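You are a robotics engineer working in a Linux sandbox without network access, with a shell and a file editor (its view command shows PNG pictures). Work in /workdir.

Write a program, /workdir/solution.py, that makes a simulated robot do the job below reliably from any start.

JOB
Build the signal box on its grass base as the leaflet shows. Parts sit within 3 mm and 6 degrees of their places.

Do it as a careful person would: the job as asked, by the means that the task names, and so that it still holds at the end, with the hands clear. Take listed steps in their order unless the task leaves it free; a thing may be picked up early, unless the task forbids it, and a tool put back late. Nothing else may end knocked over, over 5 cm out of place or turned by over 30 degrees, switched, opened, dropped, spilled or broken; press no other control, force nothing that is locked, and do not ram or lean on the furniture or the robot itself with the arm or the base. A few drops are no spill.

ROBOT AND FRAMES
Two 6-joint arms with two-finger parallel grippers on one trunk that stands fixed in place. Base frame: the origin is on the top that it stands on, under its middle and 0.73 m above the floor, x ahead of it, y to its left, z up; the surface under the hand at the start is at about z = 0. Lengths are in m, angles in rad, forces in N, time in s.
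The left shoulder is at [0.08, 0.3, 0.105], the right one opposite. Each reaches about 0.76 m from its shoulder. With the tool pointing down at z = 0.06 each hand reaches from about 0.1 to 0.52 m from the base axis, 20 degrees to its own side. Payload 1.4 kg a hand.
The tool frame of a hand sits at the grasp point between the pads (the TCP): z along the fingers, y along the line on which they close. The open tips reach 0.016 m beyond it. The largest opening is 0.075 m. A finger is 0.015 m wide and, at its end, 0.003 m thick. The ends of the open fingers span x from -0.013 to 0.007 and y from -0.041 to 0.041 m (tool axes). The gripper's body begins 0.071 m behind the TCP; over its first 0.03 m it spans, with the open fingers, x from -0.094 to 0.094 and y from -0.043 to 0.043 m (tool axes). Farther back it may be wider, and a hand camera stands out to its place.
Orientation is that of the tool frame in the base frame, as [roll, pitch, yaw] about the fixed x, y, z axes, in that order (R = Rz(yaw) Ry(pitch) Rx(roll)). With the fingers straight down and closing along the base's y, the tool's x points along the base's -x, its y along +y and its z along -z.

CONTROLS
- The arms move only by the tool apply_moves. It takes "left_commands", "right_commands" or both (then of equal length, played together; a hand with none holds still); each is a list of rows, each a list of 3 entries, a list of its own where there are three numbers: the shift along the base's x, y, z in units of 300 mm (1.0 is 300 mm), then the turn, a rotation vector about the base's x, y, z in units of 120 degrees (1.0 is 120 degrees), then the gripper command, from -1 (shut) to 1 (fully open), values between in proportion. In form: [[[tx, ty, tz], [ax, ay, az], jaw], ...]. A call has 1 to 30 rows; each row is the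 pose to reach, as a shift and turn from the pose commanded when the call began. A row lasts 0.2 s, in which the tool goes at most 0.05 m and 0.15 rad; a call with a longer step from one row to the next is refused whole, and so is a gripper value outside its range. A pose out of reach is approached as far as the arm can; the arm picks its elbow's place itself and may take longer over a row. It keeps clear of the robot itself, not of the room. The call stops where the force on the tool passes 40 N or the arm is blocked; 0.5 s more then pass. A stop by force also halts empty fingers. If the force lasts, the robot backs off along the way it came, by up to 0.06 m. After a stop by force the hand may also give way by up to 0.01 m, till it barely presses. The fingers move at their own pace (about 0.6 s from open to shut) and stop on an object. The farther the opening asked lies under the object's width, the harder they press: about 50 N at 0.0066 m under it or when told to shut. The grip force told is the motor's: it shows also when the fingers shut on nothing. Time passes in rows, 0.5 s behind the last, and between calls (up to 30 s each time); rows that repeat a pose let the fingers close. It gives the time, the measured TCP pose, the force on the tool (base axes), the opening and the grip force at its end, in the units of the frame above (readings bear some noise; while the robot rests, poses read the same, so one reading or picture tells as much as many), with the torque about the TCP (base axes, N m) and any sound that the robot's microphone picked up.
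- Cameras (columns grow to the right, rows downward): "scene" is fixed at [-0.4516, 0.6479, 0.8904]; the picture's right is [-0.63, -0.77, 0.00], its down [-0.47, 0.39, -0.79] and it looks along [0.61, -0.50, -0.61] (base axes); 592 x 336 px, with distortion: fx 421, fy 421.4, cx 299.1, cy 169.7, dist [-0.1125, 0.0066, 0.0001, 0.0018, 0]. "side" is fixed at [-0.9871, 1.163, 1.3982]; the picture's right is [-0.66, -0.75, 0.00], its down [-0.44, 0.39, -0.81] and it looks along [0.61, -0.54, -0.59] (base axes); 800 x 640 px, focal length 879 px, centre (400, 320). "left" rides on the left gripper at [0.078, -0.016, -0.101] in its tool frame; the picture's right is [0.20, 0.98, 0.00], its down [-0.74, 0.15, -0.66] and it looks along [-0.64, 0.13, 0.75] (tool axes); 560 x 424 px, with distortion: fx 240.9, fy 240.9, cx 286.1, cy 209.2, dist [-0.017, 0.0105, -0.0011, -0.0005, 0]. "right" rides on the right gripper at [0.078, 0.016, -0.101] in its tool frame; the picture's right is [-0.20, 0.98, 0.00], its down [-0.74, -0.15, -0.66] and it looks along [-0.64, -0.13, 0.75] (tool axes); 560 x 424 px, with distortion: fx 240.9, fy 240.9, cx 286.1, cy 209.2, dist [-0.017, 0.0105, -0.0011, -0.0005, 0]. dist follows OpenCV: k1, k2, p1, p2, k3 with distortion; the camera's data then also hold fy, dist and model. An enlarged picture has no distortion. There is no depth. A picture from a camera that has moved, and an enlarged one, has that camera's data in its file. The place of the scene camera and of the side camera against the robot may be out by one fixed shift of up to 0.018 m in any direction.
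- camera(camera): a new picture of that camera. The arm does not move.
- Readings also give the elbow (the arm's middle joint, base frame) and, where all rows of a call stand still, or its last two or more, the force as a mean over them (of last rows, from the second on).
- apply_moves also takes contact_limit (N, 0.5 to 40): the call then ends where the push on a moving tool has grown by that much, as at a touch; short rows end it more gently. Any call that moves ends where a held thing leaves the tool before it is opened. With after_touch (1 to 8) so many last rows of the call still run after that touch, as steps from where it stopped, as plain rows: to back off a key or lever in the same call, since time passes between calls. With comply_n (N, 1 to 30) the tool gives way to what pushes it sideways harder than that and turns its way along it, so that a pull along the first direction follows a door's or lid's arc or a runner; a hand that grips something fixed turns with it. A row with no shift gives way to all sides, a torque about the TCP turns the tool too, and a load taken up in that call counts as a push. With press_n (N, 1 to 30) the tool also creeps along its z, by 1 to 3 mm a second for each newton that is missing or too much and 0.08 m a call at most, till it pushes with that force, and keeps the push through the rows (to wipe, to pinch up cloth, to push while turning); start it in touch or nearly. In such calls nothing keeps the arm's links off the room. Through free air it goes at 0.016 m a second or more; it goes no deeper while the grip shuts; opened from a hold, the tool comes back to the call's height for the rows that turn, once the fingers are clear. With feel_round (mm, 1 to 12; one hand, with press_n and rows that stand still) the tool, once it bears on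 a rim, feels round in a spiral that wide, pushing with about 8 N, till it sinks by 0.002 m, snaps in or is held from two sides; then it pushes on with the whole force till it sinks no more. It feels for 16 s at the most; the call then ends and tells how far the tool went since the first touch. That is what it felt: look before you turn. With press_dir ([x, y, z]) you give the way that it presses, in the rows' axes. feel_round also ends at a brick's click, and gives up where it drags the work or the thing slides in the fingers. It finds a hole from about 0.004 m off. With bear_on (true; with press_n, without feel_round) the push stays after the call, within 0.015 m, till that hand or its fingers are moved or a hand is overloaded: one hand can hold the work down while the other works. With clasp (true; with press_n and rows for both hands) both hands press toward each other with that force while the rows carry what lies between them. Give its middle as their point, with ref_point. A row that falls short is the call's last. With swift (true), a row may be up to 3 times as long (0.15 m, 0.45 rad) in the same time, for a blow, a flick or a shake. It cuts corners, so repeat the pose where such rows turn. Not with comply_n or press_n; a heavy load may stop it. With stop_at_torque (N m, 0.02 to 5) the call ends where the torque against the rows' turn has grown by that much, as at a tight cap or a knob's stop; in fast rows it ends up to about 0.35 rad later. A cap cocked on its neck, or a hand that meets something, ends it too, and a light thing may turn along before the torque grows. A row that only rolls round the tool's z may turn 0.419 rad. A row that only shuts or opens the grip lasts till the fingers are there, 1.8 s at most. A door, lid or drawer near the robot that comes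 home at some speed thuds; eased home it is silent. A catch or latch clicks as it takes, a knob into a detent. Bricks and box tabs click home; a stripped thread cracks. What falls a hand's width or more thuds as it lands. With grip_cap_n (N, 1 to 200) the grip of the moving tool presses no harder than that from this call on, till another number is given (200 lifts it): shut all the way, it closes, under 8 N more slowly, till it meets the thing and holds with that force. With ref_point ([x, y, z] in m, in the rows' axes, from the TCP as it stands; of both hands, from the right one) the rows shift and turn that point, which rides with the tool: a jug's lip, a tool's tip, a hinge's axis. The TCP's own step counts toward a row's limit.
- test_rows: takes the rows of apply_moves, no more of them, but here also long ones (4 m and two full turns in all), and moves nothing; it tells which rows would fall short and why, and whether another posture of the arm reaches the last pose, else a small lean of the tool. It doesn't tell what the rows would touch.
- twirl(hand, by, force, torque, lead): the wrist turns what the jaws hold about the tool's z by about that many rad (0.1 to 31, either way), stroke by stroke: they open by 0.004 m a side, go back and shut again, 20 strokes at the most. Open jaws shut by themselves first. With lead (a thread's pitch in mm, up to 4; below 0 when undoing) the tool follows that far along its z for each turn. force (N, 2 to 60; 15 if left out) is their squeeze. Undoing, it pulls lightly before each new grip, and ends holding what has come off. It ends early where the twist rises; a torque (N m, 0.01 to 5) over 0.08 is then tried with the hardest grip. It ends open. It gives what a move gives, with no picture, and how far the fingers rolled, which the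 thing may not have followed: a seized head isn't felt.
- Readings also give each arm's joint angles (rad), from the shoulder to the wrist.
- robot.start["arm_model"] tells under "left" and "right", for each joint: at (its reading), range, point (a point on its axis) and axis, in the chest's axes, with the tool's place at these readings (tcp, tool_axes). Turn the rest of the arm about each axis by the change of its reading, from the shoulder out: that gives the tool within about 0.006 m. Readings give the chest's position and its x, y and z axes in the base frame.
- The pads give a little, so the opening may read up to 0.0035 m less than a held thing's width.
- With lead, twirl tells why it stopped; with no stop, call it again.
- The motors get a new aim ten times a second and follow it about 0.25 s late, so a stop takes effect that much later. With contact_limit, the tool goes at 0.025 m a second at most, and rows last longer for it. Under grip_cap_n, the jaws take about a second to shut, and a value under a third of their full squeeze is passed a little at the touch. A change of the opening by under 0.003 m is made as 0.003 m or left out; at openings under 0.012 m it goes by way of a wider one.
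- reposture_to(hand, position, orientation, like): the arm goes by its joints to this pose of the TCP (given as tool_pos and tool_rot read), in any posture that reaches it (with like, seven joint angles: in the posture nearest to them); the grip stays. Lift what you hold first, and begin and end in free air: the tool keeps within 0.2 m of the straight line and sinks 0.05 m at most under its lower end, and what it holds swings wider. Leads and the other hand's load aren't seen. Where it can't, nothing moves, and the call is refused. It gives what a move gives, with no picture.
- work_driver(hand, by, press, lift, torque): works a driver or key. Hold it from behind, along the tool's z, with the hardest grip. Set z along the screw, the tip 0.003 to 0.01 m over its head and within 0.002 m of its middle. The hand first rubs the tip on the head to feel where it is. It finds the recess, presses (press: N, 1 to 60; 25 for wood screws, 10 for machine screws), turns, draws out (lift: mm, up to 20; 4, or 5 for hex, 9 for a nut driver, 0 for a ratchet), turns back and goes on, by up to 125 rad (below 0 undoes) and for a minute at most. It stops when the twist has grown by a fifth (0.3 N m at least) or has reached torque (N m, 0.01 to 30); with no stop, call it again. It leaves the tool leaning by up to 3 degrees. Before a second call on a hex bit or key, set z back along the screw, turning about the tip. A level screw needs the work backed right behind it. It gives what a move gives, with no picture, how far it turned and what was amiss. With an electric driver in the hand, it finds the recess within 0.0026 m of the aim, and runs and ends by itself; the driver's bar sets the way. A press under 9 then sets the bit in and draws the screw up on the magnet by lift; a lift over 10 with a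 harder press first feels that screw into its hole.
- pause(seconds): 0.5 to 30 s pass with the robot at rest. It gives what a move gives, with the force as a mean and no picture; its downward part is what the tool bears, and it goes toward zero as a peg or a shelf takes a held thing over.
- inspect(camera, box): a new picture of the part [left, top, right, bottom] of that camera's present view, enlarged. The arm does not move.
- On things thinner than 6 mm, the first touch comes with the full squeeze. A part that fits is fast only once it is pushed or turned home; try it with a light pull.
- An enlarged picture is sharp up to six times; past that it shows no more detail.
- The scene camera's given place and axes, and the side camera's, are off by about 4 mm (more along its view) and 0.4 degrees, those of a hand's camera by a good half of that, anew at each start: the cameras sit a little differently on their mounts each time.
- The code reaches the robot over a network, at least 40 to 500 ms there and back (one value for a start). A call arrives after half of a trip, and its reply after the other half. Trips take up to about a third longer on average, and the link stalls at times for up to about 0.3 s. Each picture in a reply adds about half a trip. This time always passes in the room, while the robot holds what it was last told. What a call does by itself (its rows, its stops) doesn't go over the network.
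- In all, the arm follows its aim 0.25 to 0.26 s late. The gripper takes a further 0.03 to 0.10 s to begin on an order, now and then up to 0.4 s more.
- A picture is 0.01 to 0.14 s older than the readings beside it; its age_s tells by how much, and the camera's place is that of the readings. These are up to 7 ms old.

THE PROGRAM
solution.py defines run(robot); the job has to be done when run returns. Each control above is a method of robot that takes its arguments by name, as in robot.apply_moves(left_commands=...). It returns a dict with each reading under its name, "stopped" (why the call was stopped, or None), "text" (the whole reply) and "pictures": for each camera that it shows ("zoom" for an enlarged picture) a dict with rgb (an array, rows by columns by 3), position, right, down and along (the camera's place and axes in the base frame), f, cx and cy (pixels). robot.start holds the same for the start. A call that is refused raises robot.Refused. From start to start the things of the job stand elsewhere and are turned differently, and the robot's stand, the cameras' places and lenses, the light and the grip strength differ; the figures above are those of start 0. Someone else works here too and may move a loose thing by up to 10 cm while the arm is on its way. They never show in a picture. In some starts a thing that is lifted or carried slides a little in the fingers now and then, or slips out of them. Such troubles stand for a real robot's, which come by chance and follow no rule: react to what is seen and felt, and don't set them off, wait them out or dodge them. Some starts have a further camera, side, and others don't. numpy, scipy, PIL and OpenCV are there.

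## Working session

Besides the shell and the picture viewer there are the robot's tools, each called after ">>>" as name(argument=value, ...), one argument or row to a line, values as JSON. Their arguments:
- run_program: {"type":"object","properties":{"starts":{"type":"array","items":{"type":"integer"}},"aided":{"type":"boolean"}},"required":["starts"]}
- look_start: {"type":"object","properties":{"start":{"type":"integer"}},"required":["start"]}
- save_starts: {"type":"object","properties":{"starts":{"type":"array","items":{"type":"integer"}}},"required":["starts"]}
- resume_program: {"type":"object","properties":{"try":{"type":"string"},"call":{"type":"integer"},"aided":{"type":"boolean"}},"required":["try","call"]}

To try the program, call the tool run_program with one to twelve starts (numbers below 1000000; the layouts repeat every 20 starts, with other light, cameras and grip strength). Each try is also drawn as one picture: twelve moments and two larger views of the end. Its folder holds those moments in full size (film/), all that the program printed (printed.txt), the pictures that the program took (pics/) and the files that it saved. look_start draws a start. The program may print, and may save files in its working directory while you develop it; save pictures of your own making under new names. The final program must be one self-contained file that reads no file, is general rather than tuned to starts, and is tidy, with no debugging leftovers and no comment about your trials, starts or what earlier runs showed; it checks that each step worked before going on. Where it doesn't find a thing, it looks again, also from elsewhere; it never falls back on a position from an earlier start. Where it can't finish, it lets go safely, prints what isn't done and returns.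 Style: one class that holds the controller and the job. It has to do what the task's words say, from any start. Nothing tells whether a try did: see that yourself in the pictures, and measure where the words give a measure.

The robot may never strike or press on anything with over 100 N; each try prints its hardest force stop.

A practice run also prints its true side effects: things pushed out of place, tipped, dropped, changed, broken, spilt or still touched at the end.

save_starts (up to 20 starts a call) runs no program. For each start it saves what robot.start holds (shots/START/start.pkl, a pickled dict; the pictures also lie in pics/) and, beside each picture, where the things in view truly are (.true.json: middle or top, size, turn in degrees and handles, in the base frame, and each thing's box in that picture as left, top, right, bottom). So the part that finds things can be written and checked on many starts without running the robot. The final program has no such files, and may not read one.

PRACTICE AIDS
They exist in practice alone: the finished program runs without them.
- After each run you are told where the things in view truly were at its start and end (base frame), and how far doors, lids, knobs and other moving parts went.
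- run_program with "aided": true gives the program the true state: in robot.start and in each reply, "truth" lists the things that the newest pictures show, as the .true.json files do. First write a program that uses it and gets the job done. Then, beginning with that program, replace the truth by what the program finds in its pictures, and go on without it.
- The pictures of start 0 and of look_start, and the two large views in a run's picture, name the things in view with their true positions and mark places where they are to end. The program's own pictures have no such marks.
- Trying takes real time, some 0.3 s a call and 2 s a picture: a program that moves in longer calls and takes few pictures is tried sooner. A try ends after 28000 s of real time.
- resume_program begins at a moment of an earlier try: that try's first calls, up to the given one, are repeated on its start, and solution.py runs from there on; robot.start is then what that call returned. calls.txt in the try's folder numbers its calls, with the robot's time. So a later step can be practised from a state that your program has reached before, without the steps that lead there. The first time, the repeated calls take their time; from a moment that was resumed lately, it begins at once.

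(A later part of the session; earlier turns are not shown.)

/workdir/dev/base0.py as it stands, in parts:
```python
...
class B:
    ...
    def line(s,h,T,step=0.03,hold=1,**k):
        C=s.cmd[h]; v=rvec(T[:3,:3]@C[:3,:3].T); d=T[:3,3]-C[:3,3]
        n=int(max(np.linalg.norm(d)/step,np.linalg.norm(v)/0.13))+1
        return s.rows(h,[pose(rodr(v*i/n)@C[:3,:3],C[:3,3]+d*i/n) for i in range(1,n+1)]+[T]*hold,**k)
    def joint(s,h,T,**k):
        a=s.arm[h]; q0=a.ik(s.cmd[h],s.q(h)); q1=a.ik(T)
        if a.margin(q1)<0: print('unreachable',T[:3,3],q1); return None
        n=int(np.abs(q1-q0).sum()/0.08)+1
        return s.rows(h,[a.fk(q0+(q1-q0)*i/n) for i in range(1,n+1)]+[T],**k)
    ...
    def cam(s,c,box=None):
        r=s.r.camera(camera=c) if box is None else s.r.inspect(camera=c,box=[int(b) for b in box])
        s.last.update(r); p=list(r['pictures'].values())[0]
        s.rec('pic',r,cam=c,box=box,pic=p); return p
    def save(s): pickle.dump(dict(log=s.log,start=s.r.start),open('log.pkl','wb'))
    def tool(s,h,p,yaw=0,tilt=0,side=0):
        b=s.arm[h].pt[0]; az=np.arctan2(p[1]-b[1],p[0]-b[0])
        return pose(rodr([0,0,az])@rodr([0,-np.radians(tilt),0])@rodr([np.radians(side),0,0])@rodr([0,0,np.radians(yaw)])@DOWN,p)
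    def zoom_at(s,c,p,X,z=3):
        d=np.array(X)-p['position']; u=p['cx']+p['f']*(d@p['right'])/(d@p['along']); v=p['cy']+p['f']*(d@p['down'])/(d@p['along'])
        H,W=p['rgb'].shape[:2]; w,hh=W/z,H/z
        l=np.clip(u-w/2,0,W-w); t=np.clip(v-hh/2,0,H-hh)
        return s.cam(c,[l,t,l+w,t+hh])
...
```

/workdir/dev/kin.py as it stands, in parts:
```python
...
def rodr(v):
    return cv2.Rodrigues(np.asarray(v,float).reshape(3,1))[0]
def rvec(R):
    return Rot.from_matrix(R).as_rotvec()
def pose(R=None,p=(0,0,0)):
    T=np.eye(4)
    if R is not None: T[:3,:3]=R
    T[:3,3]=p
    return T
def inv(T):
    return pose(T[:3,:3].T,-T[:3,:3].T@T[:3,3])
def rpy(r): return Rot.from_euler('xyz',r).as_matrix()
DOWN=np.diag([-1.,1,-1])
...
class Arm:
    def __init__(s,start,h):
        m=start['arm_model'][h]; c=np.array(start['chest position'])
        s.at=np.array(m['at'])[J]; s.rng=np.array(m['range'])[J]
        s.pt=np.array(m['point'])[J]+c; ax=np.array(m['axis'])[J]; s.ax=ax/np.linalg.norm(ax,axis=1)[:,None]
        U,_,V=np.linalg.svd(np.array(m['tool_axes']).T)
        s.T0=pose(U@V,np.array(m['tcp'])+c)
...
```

>>> run_program(
  starts=[7,8],
  aided=true,
)

```text
start 7: the program ran to its end; ended at 305 s after 135 calls; force stops 0; side effects: none; picture: runs/006_start7/film.png
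truly, at the start (base frame, m): signal box base middle [0.267, -0.133, 0.035], turned -111.0 degrees; brick staircase middle [0.404, -0.503, 0.047], turned -90.0 degrees; window wall middle [0.389, 0.187, 0.035], turned -90.0 degrees; long plain wall middle [0.442, 0.187, 0.035], turned -90.0 degrees; door wall middle [0.414, 0.093, 0.035], turned 0.0 degrees; short plain wall middle [0.414, 0.043, 0.035], turned 0.0 degrees; cabin floor middle [0.262, 0.177, 0.025], turned -87.0 degrees; lever frame middle [0.312, 0.057, 0.023], turned -96.0 degrees; iron stove middle [0.154, 0.136, 0.017], turned 90.0 degrees; glazed cabin middle [0.414, -0.424, 0.03], turned -5.0 degrees; slate roof middle [0.244, -0.468, 0.028], turned -107.0 degrees; brick chimney middle [0.393, -0.259, 0.007], turned -20.0 degrees; water butt middle [0.106, -0.468, 0.013], turned 88.0 degrees; signal box roof board middle [0.334, -0.415, 0.013], turned -90.0 degrees; signal box wall board middle [0.334, 0.135, 0.013], turned -90.0 degrees; signal box leaflet middle [0.621, -0.171, 0.133], turned -91.0 degrees
truly, at the end (base frame, m): signal box base middle [0.347, -0.122, 0.035], turned -109.0 degrees; brick staircase middle [0.404, -0.503, 0.047], turned -90.0 degrees; window wall middle [0.389, 0.187, 0.035], turned -90.0 degrees; long plain wall middle [0.442, 0.187, 0.035], turned -90.0 degrees; door wall middle [0.414, 0.093, 0.035], turned 0.0 degrees; short plain wall middle [0.414, 0.043, 0.035], turned 0.0 degrees; cabin floor middle [0.262, 0.177, 0.025], turned -87.0 degrees; lever frame middle [0.312, 0.057, 0.023], turned -96.0 degrees; iron stove middle [0.154, 0.136, 0.017], turned 90.0 degrees; glazed cabin middle [0.414, -0.424, 0.03], turned -5.0 degrees; slate roof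 middle [0.244, -0.468, 0.028], turned -107.0 degrees; brick chimney middle [0.393, -0.259, 0.007], turned -20.0 degrees; water butt middle [0.106, -0.468, 0.013], turned 88.0 degrees; signal box roof board middle [0.334, -0.415, 0.013], turned -90.0 degrees; yellow plug middle [0.348, 0.598, 0.007], turned -90.0 degrees; red plug middle [0.306, 0.618, 0.007], turned -90.0 degrees
y -0.9533057297794942
unreachable [0.33 0.02 0.22] [ 0.45  1.16 -0.1   2.49  0.93  1.36]
x -1.131004468869698
unreachable [0.33 0.02 0.22] [ 0.59  0.68  0.58  2.18  1.06 -3.19]

start 8: the program ran to its end; ended at 358 s after 138 calls; force stops 0; side effects: none; picture: runs/006_start8/film.png
truly, at the start (base frame, m): signal box base middle [0.244, -0.049, 0.035], turned -35.0 degrees; brick staircase middle [0.396, -0.405, 0.047], turned -89.0 degrees; window wall middle [0.389, 0.287, 0.035], turned -90.0 degrees; long plain wall middle [0.442, 0.287, 0.035], turned -90.0 degrees; door wall middle [0.414, 0.193, 0.035], turned 0.0 degrees; short plain wall middle [0.414, 0.143, 0.035], turned 0.0 degrees; cabin floor middle [0.262, 0.277, 0.025], turned -87.0 degrees; lever frame middle [0.312, 0.157, 0.023], turned -96.0 degrees; iron stove middle [0.157, 0.175, 0.017], turned 71.0 degrees; glazed cabin middle [0.398, -0.275, 0.03], turned -92.0 degrees; slate roof middle [0.251, -0.281, 0.028], turned -85.0 degrees; brick chimney middle [0.277, -0.423, 0.027], turned -111.0 degrees; water butt middle [0.132, -0.456, 0.013], turned -122.0 degrees; signal box roof board middle [0.324, -0.319, 0.013], turned -89.0 degrees; signal box wall board middle [0.334, 0.235, 0.013], turned -90.0 degrees; signal box leaflet middle [0.609, -0.1, 0.133], turned -91.0 degrees
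truly, at the end (base frame, m): signal box base middle [0.244, -0.049, 0.035], turned -35.0 degrees; brick staircase middle [0.396, -0.405, 0.047], turned -89.0 degrees; window wall middle [0.389, 0.287, 0.035], turned -90.0 degrees; long plain wall middle [0.442, 0.287, 0.035], turned -90.0 degrees; door wall middle [0.414, 0.193, 0.035], turned 0.0 degrees; short plain wall middle [0.414, 0.143, 0.035], turned 0.0 degrees; cabin floor middle [0.262, 0.277, 0.025], turned -87.0 degrees; lever frame middle [0.312, 0.157, 0.023], turned -96.0 degrees; iron stove middle [0.157, 0.175, 0.017], turned 71.0 degrees; glazed cabin middle [0.398, -0.275, 0.03], turned -92.0 degrees; slate roof middle [0.251, -0.281, 0.028], turned -85.0 degrees; brick chimney middle [0.277, -0.423, 0.027], turned -111.0 degrees; water butt middle [0.132, -0.456, 0.013], turned -122.0 degrees; signal box roof board middle [0.324, -0.319, 0.013], turned -89.0 degrees; signal box wall board middle [0.334, 0.235, 0.013], turned -90.0 degrees
y -9
unreachable [0.33 0.02 0.22] None
x -9
unreachable [0.33 0.02 0.22] None
```

```bash
cd /workdir/dev; cat > t2.py <<'E'
import pickle,numpy as np,cv2
L=pickle.load(open('../runs/006_start7/log.pkl','rb'))['log']
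prev=None
for d in L:
    b=[t['centre'] for t in d.get('truth',[]) if t['name']=='signal box base']
    if b and b[0]!=prev: print(d['n'],d['kind'],d['time'],b,d.get('left_tool_pos'),d.get('right_tool_pos')); prev=b[0]
for d in L[:14]: print(d['n'],d['kind'],d['time'],d.get('left_tool_pos'),d.get('right_tool_pos'))
im=[d['pic']['rgb'][:420] for d in L if d.get('name') in('jaw','jawz')]
cv2.imwrite('../pics/a.png',np.vstack([np.hstack([im[0],im[4],im[8]]),np.hstack([im[1],im[5],im[9]])])[...,::-1])
E
python3 t2.py
```

```text
1 move 1.6 [[0.267, -0.133, 0.035]] [0.3993, 0.2964, 0.1319] [0.358, -0.2994, 0.1988]
32 move 41.6 [[0.347, -0.122, 0.035]] [0.2196, -0.1275, 0.1367] [0.301, -0.4503, 0.2197]
1 move 1.6 [0.3993, 0.2964, 0.1319] [0.358, -0.2994, 0.1988]
2 move 4.5 [0.3993, 0.2964, 0.1319] [0.3022, -0.4513, 0.2188]
3 move 6.1 [0.3576, 0.2997, 0.1995] [0.3014, -0.4506, 0.2198]
Traceback (most recent call last):
  File "/workdir/dev/t2.py", line 7, in <module>
    for d in L[:14]: print(d['n'],d['kind'],d['time'],d.get('left_tool_pos'),d.get('right_tool_pos'))
                                            ~^^^^^^^^
KeyError: 'time'
```

View /workdir/pics/a.png

```text
The path /workdir/pics/a.png does not exist. Please provide a valid path.
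```

```bash
cd /workdir/dev; sed -i '/L\[:14\]/d' t2.py; python3 t2.py >/dev/null; python3 - <<'E'
import pickle,numpy as np,cv2
L=pickle.load(open('../runs/006_start7/log.pkl','rb'))['log']
im=[d['pic']['rgb'] for d in L if d.get('name') in('gripy',)]
L=pickle.load(open('../runs/005_start16/log.pkl','rb'))['log']
im+=[d['pic']['rgb'] for d in L if d.get('cam')=='side' and d['box'] is None]
cv2.imwrite('../pics/b.png',np.hstack([i[:640] for i in im])[...,::-1])
E
```

```text
(no output)
```

View /workdir/pics/a.png

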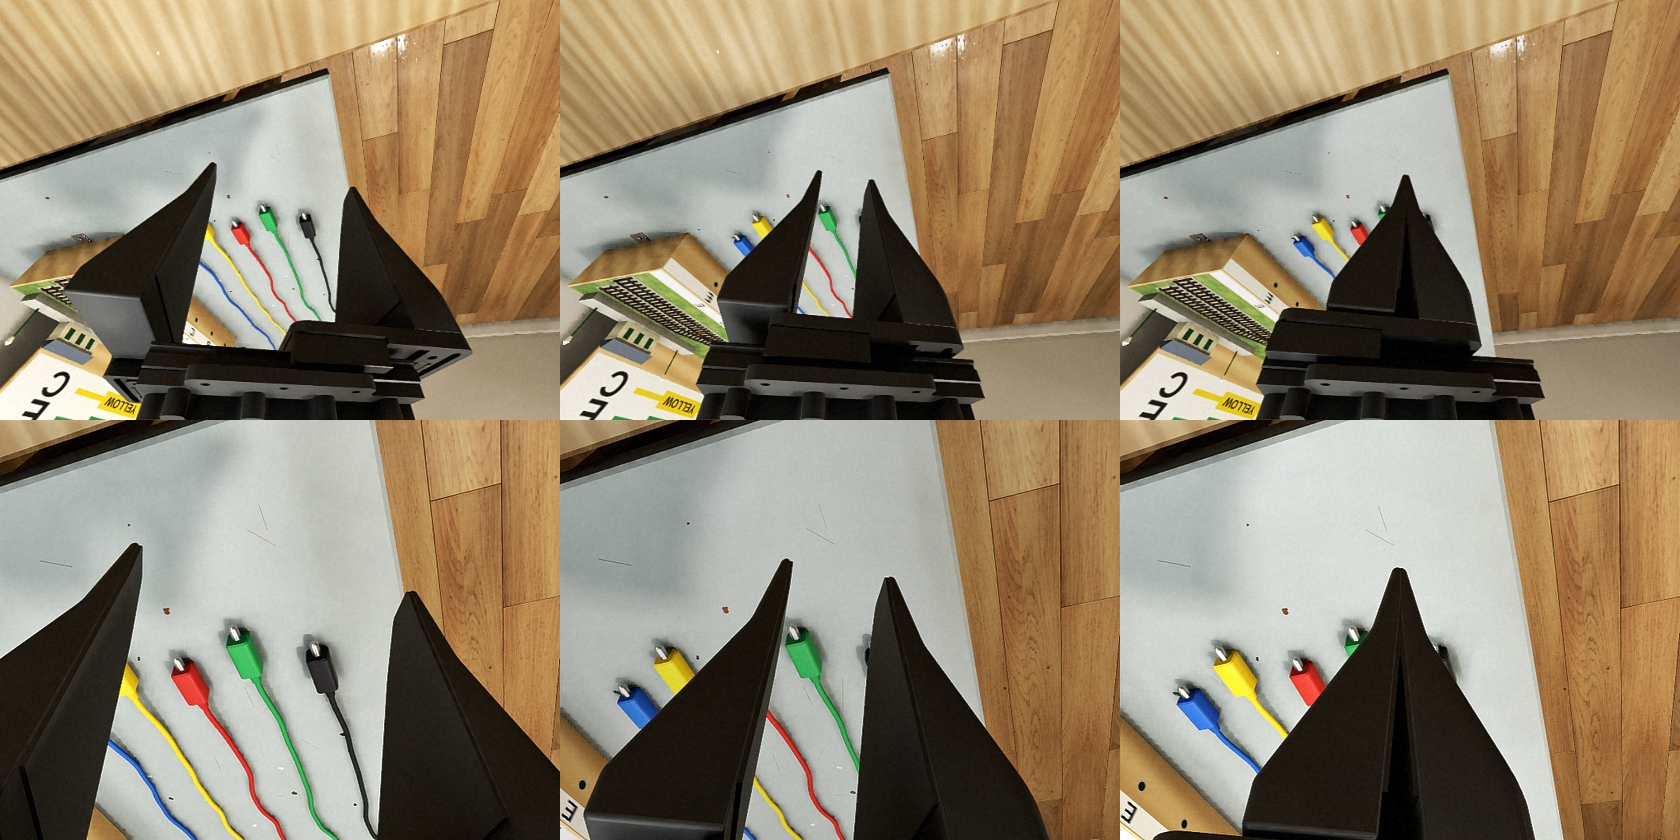

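View /workdir/pics/b.png

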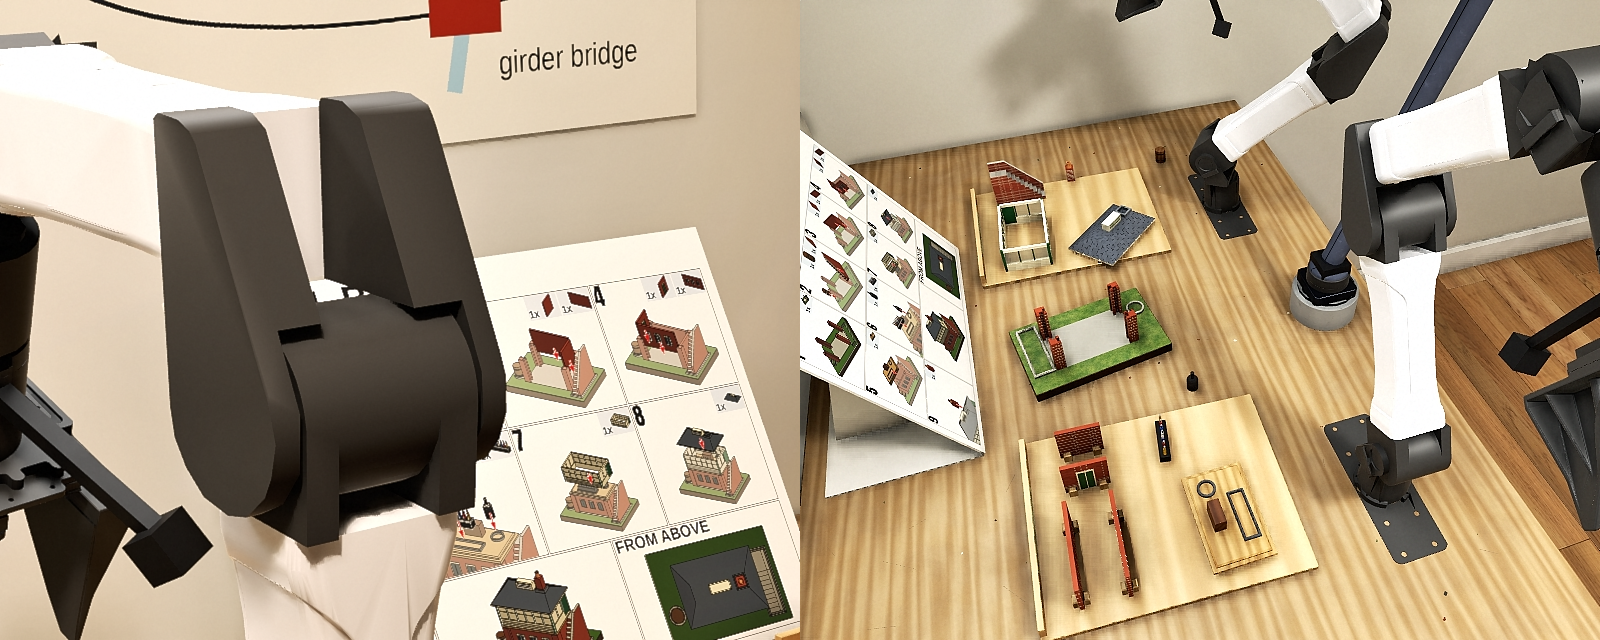

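```bash
cd /workdir/dev; cat > e4.py <<'E'
def run(robot):
    s=B(robot)
    s.line('right',s.tool('right',[0.36,-0.3,0.2],tilt=25)); s.line('left',s.tool('left',[0.33,0.3,0.15],tilt=0))
    s.joint('right',s.tool('right',[0.16,-0.08,0.14],tilt=62))
    p=np.array([0.25,0.15,0.14]); c=np.array([0.13,-0.16,0.15])
    az=np.arctan2(*(p-c)[1::-1])
    for yaw,jaw in ((az-np.pi/2,1),(az-np.pi,1),(az-np.pi,-1),(az,1)):
        T=pose(rodr([0,0,yaw])@DOWN,p)
        if s.joint('left',T,jaw=jaw) is None: continue
        pp=s.cam('right')
        s.zoom_at('right',pp,p+[0,0,0.09],2); s.log[-1]['name']='g'
        s.zoom_at('right',pp,p+[0,0,0.03],4); s.log[-1]['name']='g'
    s.save()
E
cat kin.py base0.py e4.py > ../solution.py
```

```text
(no output)
```

>>> run_program(
  starts=[8],
)

```text
start 8: the program ran to its end; ended at 44 s after 21 calls; force stops 0; side effects: none; picture: runs/007_start8/film.png
truly, at the start (base frame, m): signal box base middle [0.244, -0.049, 0.035], turned -35.0 degrees; brick staircase middle [0.396, -0.405, 0.047], turned -89.0 degrees; window wall middle [0.389, 0.287, 0.035], turned -90.0 degrees; long plain wall middle [0.442, 0.287, 0.035], turned -90.0 degrees; door wall middle [0.414, 0.193, 0.035], turned 0.0 degrees; short plain wall middle [0.414, 0.143, 0.035], turned 0.0 degrees; cabin floor middle [0.262, 0.277, 0.025], turned -87.0 degrees; lever frame middle [0.312, 0.157, 0.023], turned -96.0 degrees; iron stove middle [0.157, 0.175, 0.017], turned 71.0 degrees; glazed cabin middle [0.398, -0.275, 0.03], turned -92.0 degrees; slate roof middle [0.251, -0.281, 0.028], turned -85.0 degrees; brick chimney middle [0.277, -0.423, 0.027], turned -111.0 degrees; water butt middle [0.132, -0.456, 0.013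], turned -122.0 degrees; signal box roof board middle [0.324, -0.319, 0.013], turned -89.0 degrees; signal box wall board middle [0.334, 0.235, 0.013], turned -90.0 degrees; signal box leaflet middle [0.609, -0.1, 0.133], turned -91.0 degrees
truly, at the end (base frame, m): signal box base middle [0.244, -0.049, 0.035], turned -35.0 degrees; brick staircase middle [0.396, -0.405, 0.047], turned -89.0 degrees; window wall middle [0.389, 0.287, 0.035], turned -90.0 degrees; long plain wall middle [0.442, 0.287, 0.035], turned -90.0 degrees; door wall middle [0.414, 0.193, 0.035], turned 0.0 degrees; short plain wall middle [0.414, 0.143, 0.035], turned 0.0 degrees; cabin floor middle [0.262, 0.277, 0.025], turned -87.0 degrees; lever frame middle [0.312, 0.157, 0.023], turned -96.0 degrees; iron stove middle [0.157, 0.175, 0.017], turned 71.0 degrees; glazed cabin middle [0.398, -0.275, 0.03], turned -92.0 degrees; slate roof middle [0.251, -0.281, 0.028], turned -85.0 degrees; water butt middle [0.132, -0.456, 0.013], turned -122.0 degrees; signal box wall board middle [0.334, 0.235, 0.013], turned -90.0 degrees; signal box roof board middle [0.324, -0.319, 0.013], turned -89.0 degrees; signal box leaflet middle [0.609, -0.1, 0.133], turned -91.0 degrees
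```

```bash
cd /workdir/dev; cat > t3.py <<'E'
from kin import *
import pickle
L=pickle.load(open('../runs/007_start8/log.pkl','rb'))['log']
out=[];last=None
for d in L:
    if d['kind']=='move': last=d
    if d.get('name')!='g': continue
    T=pose(rpy(last['left_tool_rot']),last['left_tool_pos']); p=d['pic']; im=p['rgb'].copy()
    im=(255*(im/255.)**0.55).astype(np.uint8)
    v=T[:3,:3].T@(T[:3,3]-p['position']); k=0 if abs(v[1])>abs(v[0]) else 1
    # rectify onto the tool's mid plane
    big=p['f']<700; sc=2.4 if big else 4.5
    a=(np.arange(560)-280)/sc/1000+(-0.01 if k==0 else 0); z=((np.arange(560)-500)/sc)/1000
    A,Z=np.meshgrid(a,z); X=np.zeros(A.shape+(3,)); X[...,k]=A; X[...,2]=Z
    W=X@T[:3,:3].T+T[:3,3]-p['position']; w=W@p['along']
    o=cv2.remap(im,(p['cx']+p['f']*(W@p['right'])/w).astype('f4'),(p['cy']+p['f']*(W@p['down'])/w).astype('f4'),1)
    st=20 if big else 10
    for t in range(-200,121,st):
        u=int(280+(t+(10 if k==0 else 0))*sc); cv2.line(o,(u,0),(u,559),(0,150,255),1) if t%(2*st)==0 else None; cv2.putText(o,str(t),(u-8,555),0,0.3,(255,0,0))
        u=int(500+t*sc); cv2.line(o,(0,u),(559,u),(0,150,255),1) if t%(2*st)==0 else None; cv2.putText(o,str(t),(0,u),0,0.35,(255,0,0))
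    out.append(o); print(k,v.round(3))
cv2.imwrite('../pics/a.png',np.vstack([np.hstack(out[0:6:2]),np.hstack(out[1:6:2])])[...,::-1])
E
python3 t3.py
```

```text
0 [-0.021  0.373 -0.024]
0 [-0.021  0.373 -0.024]
1 [ 0.372  0.029 -0.023]
1 [ 0.372  0.029 -0.023]
1 [ 0.372  0.027 -0.024]
1 [ 0.372  0.027 -0.024]
1 [-0.374 -0.02  -0.024]
1 [-0.374 -0.02  -0.024]
```

View /workdir/pics/a.png

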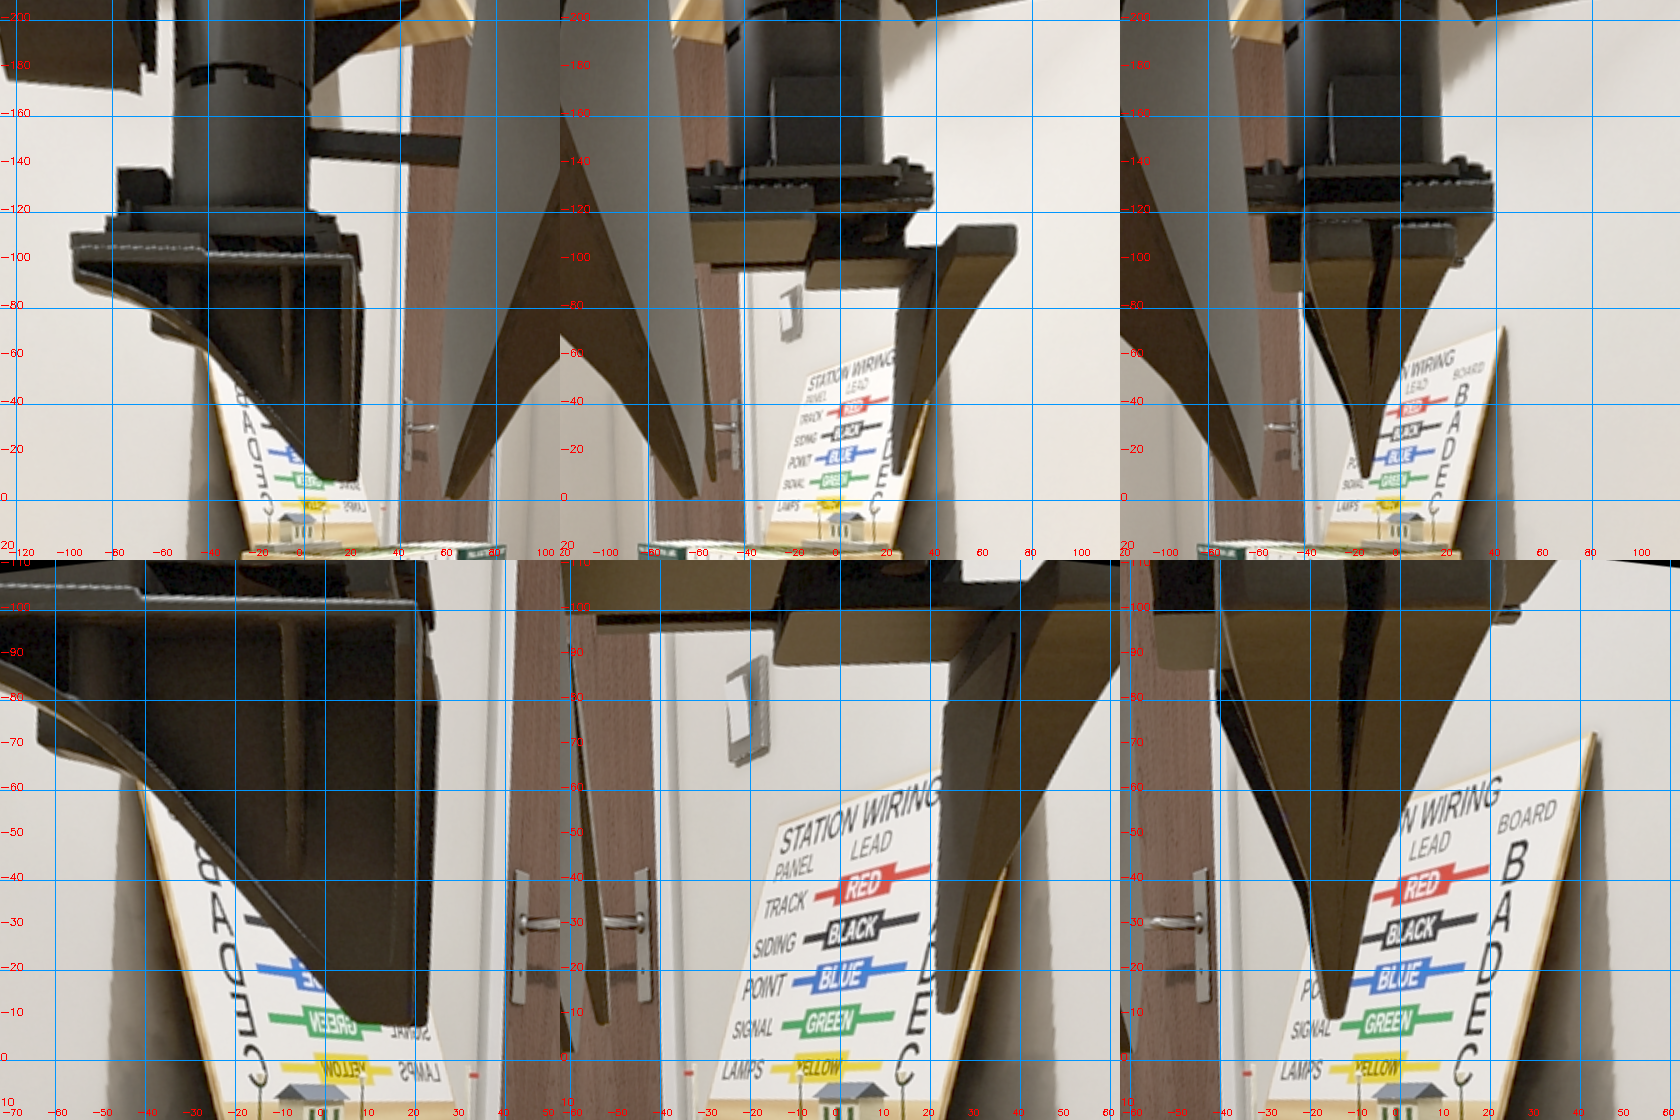

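```bash
cd /workdir/dev; cat > geo.py <<'E'
import numpy as np, cv2
from scipy.spatial import ConvexHull
from kin import *
PAINTS=['other','wood','grass','green','brick','red','stone','cream','slate','black','brown','clay','glass','yellow','blue','hand']
PI={n:i for i,n in enumerate(PAINTS)}
def solid(points,paint,top=None,smooth=False):
    P=np.array(points,float)/1000; hull=ConvexHull(P)
    eq=hull.equations; planes=[]; idx=[]
    for e in eq:
        for k,p in enumerate(planes):
            if p[:3]@e[:3]>1-1e-7: idx.append(k); break
        else: idx.append(len(planes)); planes.append(e)
    planes=np.array(planes); edges=[]
    for i,tri in enumerate(hull.simplices):
        for k,j in enumerate(hull.neighbors[i]):
            if j>i and idx[i]!=idx[j]:
                a,b=sorted(np.delete(tri,k)); edges.append((a,b,idx[i],idx[j]))
    paints=np.where(planes[:,2]>0.5,PI[top or paint],PI[paint])
    return dict(P=P,planes=planes,paints=paints,edges=sorted(edges),smooth=smooth)
def box(x0,x1,y0,y1,z0,z1,paint,top=None):
    return solid([(x,y,z) for x in(x0,x1) for y in(y0,y1) for z in(z0,z1)],paint,top)
def lathe(x,y,prof,paint,top=None,n=20):
    a=np.arange(n)*2*np.pi/n
    return solid([(x+r*np.cos(t),y+r*np.sin(t),z) for r,z in prof for t in a],paint,top,True)
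def kerb(x,y,a,b,w,z0,z1,paint):
    return [box(x-a-w,x+a+w,y+s*b,y+s*(b+w),z0,z1,paint) for s in(1,-1)]+[box(x+s*a,x+s*(a+w),y-b,y+b,z0,z1,paint) for s in(1,-1)]
def ring(x,y,r0,r1,z0,z1,paint,n=16):
    a=np.arange(n+1)*2*np.pi/n
    return [solid([(x+r*np.cos(t),y+r*np.sin(t),z) for r in(r0,r1) for z in(z0,z1) for t in a[i:i+2]],paint) for i in range(n)]
def model(solids,step=0.0015):
    n=max(len(s['planes']) for s in solids)
    planes=np.zeros((len(solids),n,4)); planes[:,:,3]=-1; paints=np.zeros((len(solids),n),int)
    X=[];D=[];N=[];S=[];ref=[];corners=[]
    for k,s in enumerate(solids):
        planes[k,:len(s['planes'])]=s['planes']; paints[k,:len(s['planes'])]=s['paints']
        lo,hi=s['P'].min(0),s['P'].max(0); corners.append([(x,y,z) for x in(lo[0],hi[0]) for y in(lo[1],hi[1]) for z in(lo[2],hi[2])])
        for a,b,f,g in s['edges']:
            d=s['P'][b]-s['P'][a]; L=np.linalg.norm(d)
            if L<0.0008: continue
            m=max(1,int(L/step)); nf,ng=s['planes'][f,:3],s['planes'][g,:3]
            for t in (np.arange(m)+0.5)/m:
                X.append(s['P'][a]+t*d); D.append(d/L); N.append((nf,ng)); S.append(s['smooth'] and nf@ng>0.9); ref.append((k,a,b,t))
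    return dict(planes=planes,paints=paints,corners=np.array(corners),X=np.array(X),D=np.array(D),N=np.array(N),S=np.array(S),ref=ref,solids=solids)
def apply(T,X): return X@T[:3,:3].T+T[:3,3]
def cast(items,rays):
    """items: (model, pose in camera frame); rays (n,2) normalised. -> depth, item, paint, normal"""
    n=len(rays); depth=np.full(n,np.inf); who=np.full(n,-1); paint=np.zeros(n,int); normal=np.zeros((n,3)); d3=np.c_[rays,np.ones(n)]
    for k,(m,T) in enumerate(items):
        C=apply(T,m['corners']); z=C[...,2]
        if z.max()<0.005: continue
        uv=C[...,:2]/np.maximum(z,0.002)[...,None]; lo,hi=uv.min(1),uv.max(1)
        sel=np.nonzero(((rays>lo.min(0))&(rays<hi.max(0))).all(1))[0]
        u,v=rays[sel,:1],rays[sel,1:]
        r,s=np.nonzero((u>lo[:,0])&(u<hi[:,0])&(v>lo[:,1])&(v<hi[:,1]))
        if not len(r): continue
        r=sel[r]; nc=m['planes'][...,:3]@T[:3,:3].T; off=m['planes'][...,3]-nc@T[:3,3]
        den=np.einsum('ipk,ik->ip',nc[s],d3[r]); den[np.abs(den)<1e-12]=1e-12
        t=-off[s]/den; enter=np.where(den<0,t,0); f=enter.argmax(1); t0=enter.max(1)
        ok=(t0<np.where(den>0,t,np.inf).min(1))&(t0>0.003)&(t0<depth[r])
        o=np.nonzero(ok)[0]; o=o[np.argsort(-t0[o])]; r,s,f=r[o],s[o],f[o]
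        depth[r]=t0[o]; who[r]=k; paint[r]=m['paints'][s,f]; normal[r]=nc[s,f]
    return depth,who,paint,normal
def view(p):
    U,_,V=np.linalg.svd(np.c_[p['right'],p['down'],p['along']]); im=p['rgb']; f=p['f']; c=np.array([p['cx'],p['cy']])-0.5
    if p.get('dist') is not None:
        K=np.array([[f,0,c[0]],[0,p.get('fy',f),c[1]],[0,0,1]]); K2=K.copy(); K2[1,1]=f
        mx,my=cv2.initUndistortRectifyMap(K,np.array(p['dist'],float),None,K2,im.shape[1::-1],cv2.CV_32FC1)
        im=cv2.remap(im,mx,my,cv2.INTER_CUBIC,borderMode=cv2.BORDER_REPLICATE)
    return dict(T=pose(U@V,p['position']),f=f,c=c,rgb=im,img=im.astype('f4'))
def lookup(img,uv):
    sh=uv.shape[:-1]; uv=uv.reshape(sh[0],-1,2).astype('f4')
    return cv2.remap(img,uv,None,cv2.INTER_LINEAR,borderMode=cv2.BORDER_REPLICATE).reshape(sh+img.shape[2:])
TAPS=np.array([-6,-3.2,-1.3,1.3,3.2,6])
def edges(v,items,k,gap=4):
    m,T=items[k]; X=apply(T,m['X']); facing=np.einsum('ijk,ik->ij',m['N']@T[:3,:3].T,X)<0
    uv=X[:,:2]/np.maximum(X[:,2:],1e-3); px=uv*v['f']+v['c']; H,W=v['rgb'].shape[:2]
    i=np.nonzero(np.where(m['S'],facing[:,0]!=facing[:,1],facing.any(1))&(X[:,2]>0.02)&(px>4).all(1)&(px<[W-5,H-5]).all(1))[0]
    D=m['D'][i]@T[:3,:3].T; t=D[:,:2]-uv[i]*D[:,2:]; L=np.linalg.norm(t,axis=1); i,t=i[L>0.15],(t/np.maximum(L,1e-9)[:,None])[L>0.15]
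    if not len(i): return None
    vis=cast(items,uv[i])[0]>X[i,2]-0.0004; i,t=i[vis],t[vis]
    if not len(i): return None
    n=np.c_[-t[:,1],t[:,0]]
    depth,who,paint,normal=cast(items,(uv[i,None]+n[:,None]*TAPS[:,None]/v['f']).reshape(-1,2))
    who=who.reshape(-1,6); paint=paint.reshape(-1,6); normal=normal.reshape(-1,6,3)
    ok=((paint[:,2]!=paint[:,3])|((normal[:,2]*normal[:,3]).sum(1)<0.8))&((who[:,2]==k)|(who[:,3]==k))&~(paint==PI['hand']).any(1)
    i,t,n,paint=i[ok],t[ok],n[ok],paint[ok]
    if not len(i): return None
    along=np.round((px[i]*t).sum(1)/gap); across=np.round((px[i]*n).sum(1)/1.5); ang=np.round(np.arctan2(t[:,1],t[:,0])*3)
    _,u=np.unique(np.c_[along,across,ang],axis=0,return_index=True)
    return dict(i=i[u],X=m['X'][i[u]],px=px[i[u]],n=n[u],t=t[u],paint=paint[u])
def overlay(v,items,ks=None,sc=1,gap=3):
    im=cv2.resize(v['rgb'],None,fx=sc,fy=sc,interpolation=cv2.INTER_CUBIC)
    for k in (range(len(items)) if ks is None else ks):
        e=edges(v,items,k,gap)
        if e is None: continue
        for p in ((e['px']+0.5)*sc-0.5).round().astype(int): im[p[1],p[0]]=(0,255,255) if k%2==0 else (255,0,255)
    return im
E
cat > parts.py <<'E'
from geo import *
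G=dict(bz=16,cx=60,cy=36,px0=52.5,px1=62,py0=28.5,py1=38,lip=3.5,slot_o=60,slot_i=54,lipw=2.5,lipz=69,kx=77,ky=-5,ka=12,kb=44,kw=3,kz=20,rx=-80,ry=-20,r0=10.5,r1=13.5,rz=20,
 fz0=5,fz1=8,fz2=12,fa=57,fb=33,dx=15,dy0=9,dy1=23,dx0=-15,lx=-10,ly=-16,la=29,lb=8,lw=3,lz=15,sx=38,sy=15,s0=8.5,s1=11.5,sz=15,
 oz0=4,oz1=6,oz2=26,ox=42,vx=16,vy=6,qx=33,qa=8,qw=3,qz=33,qz0=26,
 st=4,sy1=19,sz1=62,sz0=22,sh=6.2,sl=19,
 ct=4,cb=15,cr=40,dy_0=12,dy_1=32, lh=11,lv=25,lvw=1.8, stz=19,stz2=22,str=5.5,stp=2.2, chz=28,cp0=4.6,cp1=3.8, br=9.5,h0=5,h1=7)
def build(n,g=G):
    class O: pass
    o=O(); o.__dict__.update(g); g=o
    if n=='base':
        s=[box(-102,102,-66,66,0,g.bz,'brown','grass'),box(-g.cx,g.cx,-g.cy,g.cy,g.bz-1,g.bz+0.1,'stone')]
        for a in(1,-1):
            for b in(1,-1):
                s.append(box(a*g.px0,a*g.px1,b*g.py0,b*g.py1,g.bz,70,'brick','red'))
                for w0,w1 in((g.slot_o,g.px1),(g.slot_i-g.lipw,g.slot_i)):
                    s.append(box(a*w0,a*w1,b*(g.py0-g.lip),b*g.py0,g.bz,g.lipz,'brick','red'))
                    s.append(box(a*(g.px0-g.lip),a*g.px0,b*(w0-24),b*(w1-24),g.bz,g.lipz,'brick','red'))
        return s+kerb(g.kx,g.ky,g.ka,g.kb,g.kw,g.bz,g.kz,'stone')+ring(g.rx,g.ry,g.r0,g.r1,g.bz,g.rz,'stone')
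    if n=='floor':
        return [box(-53,53,-29,29,0,g.fz0,'wood'),box(-62,62,-38,38,g.fz0,g.fz1,'wood'),box(-g.fa,g.fa,-g.fb,g.fb,g.fz1,g.fz2,'wood'),box(g.dx0,g.dx,g.dy0,g.dy1,g.fz2,33,'brown')]+kerb(g.lx,g.ly,g.la,g.lb,g.lw,g.fz2,g.lz,'slate')+ring(g.sx,g.sy,g.s0,g.s1,g.fz2,g.sz,'slate')
    if n=='roof':
        return [box(-57,57,-33,33,0,g.oz0,'cream'),box(-68,68,-44,44,g.oz0,g.oz1,'cream'),solid([(x,y,g.oz1) for x in(-68,68) for y in(-44,44)]+[(g.ox,0,g.oz2),(-g.ox,0,g.oz2)],'slate'),box(-g.vx,g.vx,-g.vy,g.vy,20,40,'cream')]+kerb(g.qx,0,g.qa,g.qa,g.qw,18,g.qz,'slate')
    if n=='stairs':
        s=[solid([(x,y,z) for x in(11-g.st,11) for y,z in((-43,0),(43,0),(43,78),(g.sy1,78),(-43,g.sz0))],'brick','stone')]
        return s+[box(-11,11-g.st,-43+(g.sl+43)*i/9,43 if i==9 else -43+(g.sl+43)*(i+1)/9,0,g.sh+(g.sz1-g.sh)*i/9,'brick','stone') for i in range(10)]
    if n=='cabin':
        t=g.ct; s=kerb(0,0,62-t,38-t,t,0,g.cb,'cream')+kerb(0,0,62-t,38-t,t,g.cr,44,'cream')
        s+=[box(a*(62-t-.2),a*62.2,b*(38-t-.2),b*38.2,0,44.1,'green') for a in(1,-1) for b in(1,-1)]
        s+=[box(x-1,x+1,b*(38-t+.5),b*37.5,g.cb,g.cr,'green') for b in(1,-1) for x in np.linspace(-60,60,7)[1:-1]]
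        s+=[box(a*(62-t+.5),a*61.5,y-1,y+1,g.cb,g.cr,'green') for a in(1,-1) for y in(-12,12)]
        return s+[box(62-t-.3,62.3,g.dy_0,g.dy_1,2,g.cr,'green')]
    if n in('window','long','door','short'):
        a=51.5 if n in('window','long') else 27.5; s=[box(-a,a,-2.5,2.5,0,54,'brick','red')]
        if n=='window':
            for x in(-27,0,27): s+=[box(x-8,x+8,-2.7,2.7,18,42,'cream'),box(x-6.5,x+6.5,-2.8,2.8,19.5,39.5,'black')]
        if n=='door': s+=[box(-11,11,-2.7,2.7,0,41,'cream'),box(-9.5,9.5,-2.8,2.8,0,39,'green')]
        return s
    if n=='levers':
        return [box(-28,28,-7,7,0,g.lh,'black')]+[box(8*i-24-g.lvw,8*i-24+g.lvw,-g.lvw,g.lvw,g.lh,g.lv,c) for i,c in enumerate(['yellow','red','blue','cream','blue','red','yellow'])]
    if n=='stove': return [lathe(0,0,[(7.5,0),(7.5,g.stz),(g.str,g.stz2)],'black'),lathe(0,0,[(g.stp,g.stz2),(g.stp,33)],'black',n=12)]
    if n=='chimney': return [box(-7,7,-7,7,0,g.chz,'brick','red'),lathe(0,0,[(g.cp0,g.chz),(g.cp1,38)],'clay',n=12)]
    if n=='butt': return [lathe(0,0,[(g.br,0),(g.br,26)],'brown')]+[lathe(0,0,[(g.br+.1,a),(g.br+.1,b)],'black') for a,b in((g.h0,g.h1),(26-g.h1,26-g.h0))]
    if n in('wboard','rboard'): return [box(-125,125,-155,155,0,8,'wood'),box(-125,125,148,155,8,26,'wood')]
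NAMES={'signal box base':'base','brick staircase':'stairs','window wall':'window','long plain wall':'long','door wall':'door','short plain wall':'short','cabin floor':'floor','lever frame':'levers','iron stove':'stove','glazed cabin':'cabin','slate roof':'roof','brick chimney':'chimney','water butt':'butt','signal box roof board':'rboard','signal box wall board':'wboard'}
def true_pose(t):
    R=rodr([0,0,np.radians(t['yaw'])])@rodr([0,np.radians(t['tilt']),0])
    return pose(R,np.array(t['centre'])-R[:,2]*t['size'][2]/2)
def truth(ts): return {NAMES[t['name']]:true_pose(t) for t in ts if t['name'] in NAMES}
E
cat > rect.py <<'E'
from parts import *
import pickle,sys
def load(run): return pickle.load(open(f'../runs/{run}/log.pkl','rb'))['log']
def twist(T,d):
    return pose(rodr(d[3:])@T[:3,:3],T[:3,3]+d[:3])
def gfit(v,m,T,sig=(.01,.01,.002,.002,.002,.03),Rs=(40,25,12,6,3,3),extra=[]):
    """plain gradient fit; T object in camera frame; prior in object axes"""
    T0=T.copy(); g=cv2.GaussianBlur(v['img'],(0,0),0.7); rng=np.random.default_rng(0)
    for R in Rs:
        e=edges(v,[(m,T)]+extra,0)
        if e is None: return T,None
        ks=np.arange(-R-1,R+1.1,.5)
        pr=sum(lookup(g,e['px'][:,None]+e['n'][:,None]*ks[:,None]+e['t'][:,None]*a) for a in(-1.5,0,1.5))/3
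        gr=np.linalg.norm(pr[:,4:]-pr[:,:-4],axis=2); ks=ks[2:-2]
        Xo=e['X']; X=apply(T,Xo); n=e['n']; a=np.c_[n,-(n*X[:,:2]).sum(1)/X[:,2]]*v['f']/X[:,2:]; a=a@T[:3,:3]
        Jm=np.c_[a,np.cross(Xo,a)]
        if R>8:
            vol=cv2.GaussianBlur(np.minimum(gr,60),(0,0),sigmaX=R/8,sigmaY=0.01); vol-=vol.mean(1,keepdims=True)
            C=np.linalg.inv(Jm.T@Jm/len(Jm)/(R/3)**2+np.diag(1/np.array(sig)**2)); Lc=np.linalg.cholesky(C); d=np.zeros(6)
            for sc in(1,.5,.25,.12,.06):
                H=d+sc*rng.normal(size=(3000,6))@Lc.T; H[0]=d
                k=np.clip(((H@Jm.T+R)*2).round().astype(int),0,len(ks)-1); d=H[vol[np.arange(len(Jm)),k].sum(1).argmax()]
        else:
            k=(gr*np.exp(-.5*(ks/R*1.5)**2))[:,1:-1].argmax(1)+1; i=np.arange(len(k)); A,B,Cc=gr[i,k-1],gr[i,k],gr[i,k+1]
            r=ks[k]+np.clip(.25*(A-Cc)/np.minimum(A-2*B+Cc,-1e-6),-.5,.5); w0=np.minimum(B/40,1)**2*(B>=np.maximum(A,Cc)); d=np.zeros(6)
            D=inv(T0)@T; dv=np.r_[D[:3,3],rvec(D[:3,:3])]; P=np.diag(1/np.array(sig)**2)
            for it in range(6):
                w=w0/(1+((r-Jm@d)/max(.7,R/4))**2)**2*0.3
                d=np.linalg.solve(Jm.T@(w[:,None]*Jm)+P,Jm.T@(w*r)-P@dv)
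            e.update(r=r-Jm@d,w=w0,J=Jm,a=a)
        T=T@pose(rodr(d[3:]),d[:3])
    return T,e
def rectify(v,T,o,ax,ay,w,h,sc,grid=5):
    a=(np.arange(int(w*sc))+.5)/sc-w/2; b=h/2-(np.arange(int(h*sc))+.5)/sc
    o=np.array(o,float); X=apply(T,(o+a[None,:,None]*np.eye(3)[ax]+b[:,None,None]*np.eye(3)[ay])/1000)
    im=lookup(v['rgb'],X[...,:2]/X[...,2:]*v['f']+v['c']).copy()
    for t in range(-200,200,grid):
        u=int((t-o[ax]+w/2)*sc); cv2.line(im,(u,0),(u,6),(0,0,255)); cv2.putText(im,str(t),(u-8,16),0,.35,(0,0,255)) if t%(2*grid)==0 else 0
        uu=int((h/2-t+o[ay])*sc); cv2.line(im,(0,uu),(6,uu),(0,0,255)); cv2.putText(im,str(t),(8,uu+3),0,.35,(0,0,255)) if t%(2*grid)==0 else 0
        for t2 in range(-200,200,grid):
            y=int((h/2-t2+o[ay])*sc)
            if 0<=y<im.shape[0] and 0<=u<im.shape[1]: im[y,u]=(0,255,255)
    return im
def zooms(runs=('005_start8','005_start7','005_start16','005_start3')):
    for run in runs:
        for d in load(run):
            if d.get('name') in NAMES:
                n=NAMES[d['name']]; tr=truth(d['truth'])
                if n in tr: yield run,n,view(d['pic']),tr
if __name__=='__main__':
    M={n:model(build(n)) for n in NAMES.values()}; out={}
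    for run,n,v,tr in zooms(('005_start8','005_start16')):
        if n not in('base','floor','roof','stairs'): continue
        T,e=gfit(v,M[n],inv(v['T'])@tr[n],Rs=(70,40,25,12,6,3,3))
        out.setdefault(n,[]).append(overlay(v,[(M[n],T)])[:640,:800])
    cv2.imwrite('../pics/a.png',np.vstack([np.hstack([out['base'][0],out['floor'][0]]),np.hstack([out['roof'][1],out['stairs'][1]])])[...,::-1])
E
time python3 rect.py
```

```text
real	0m7.149s
user	0m11.804s
sys	0m0.806s
```

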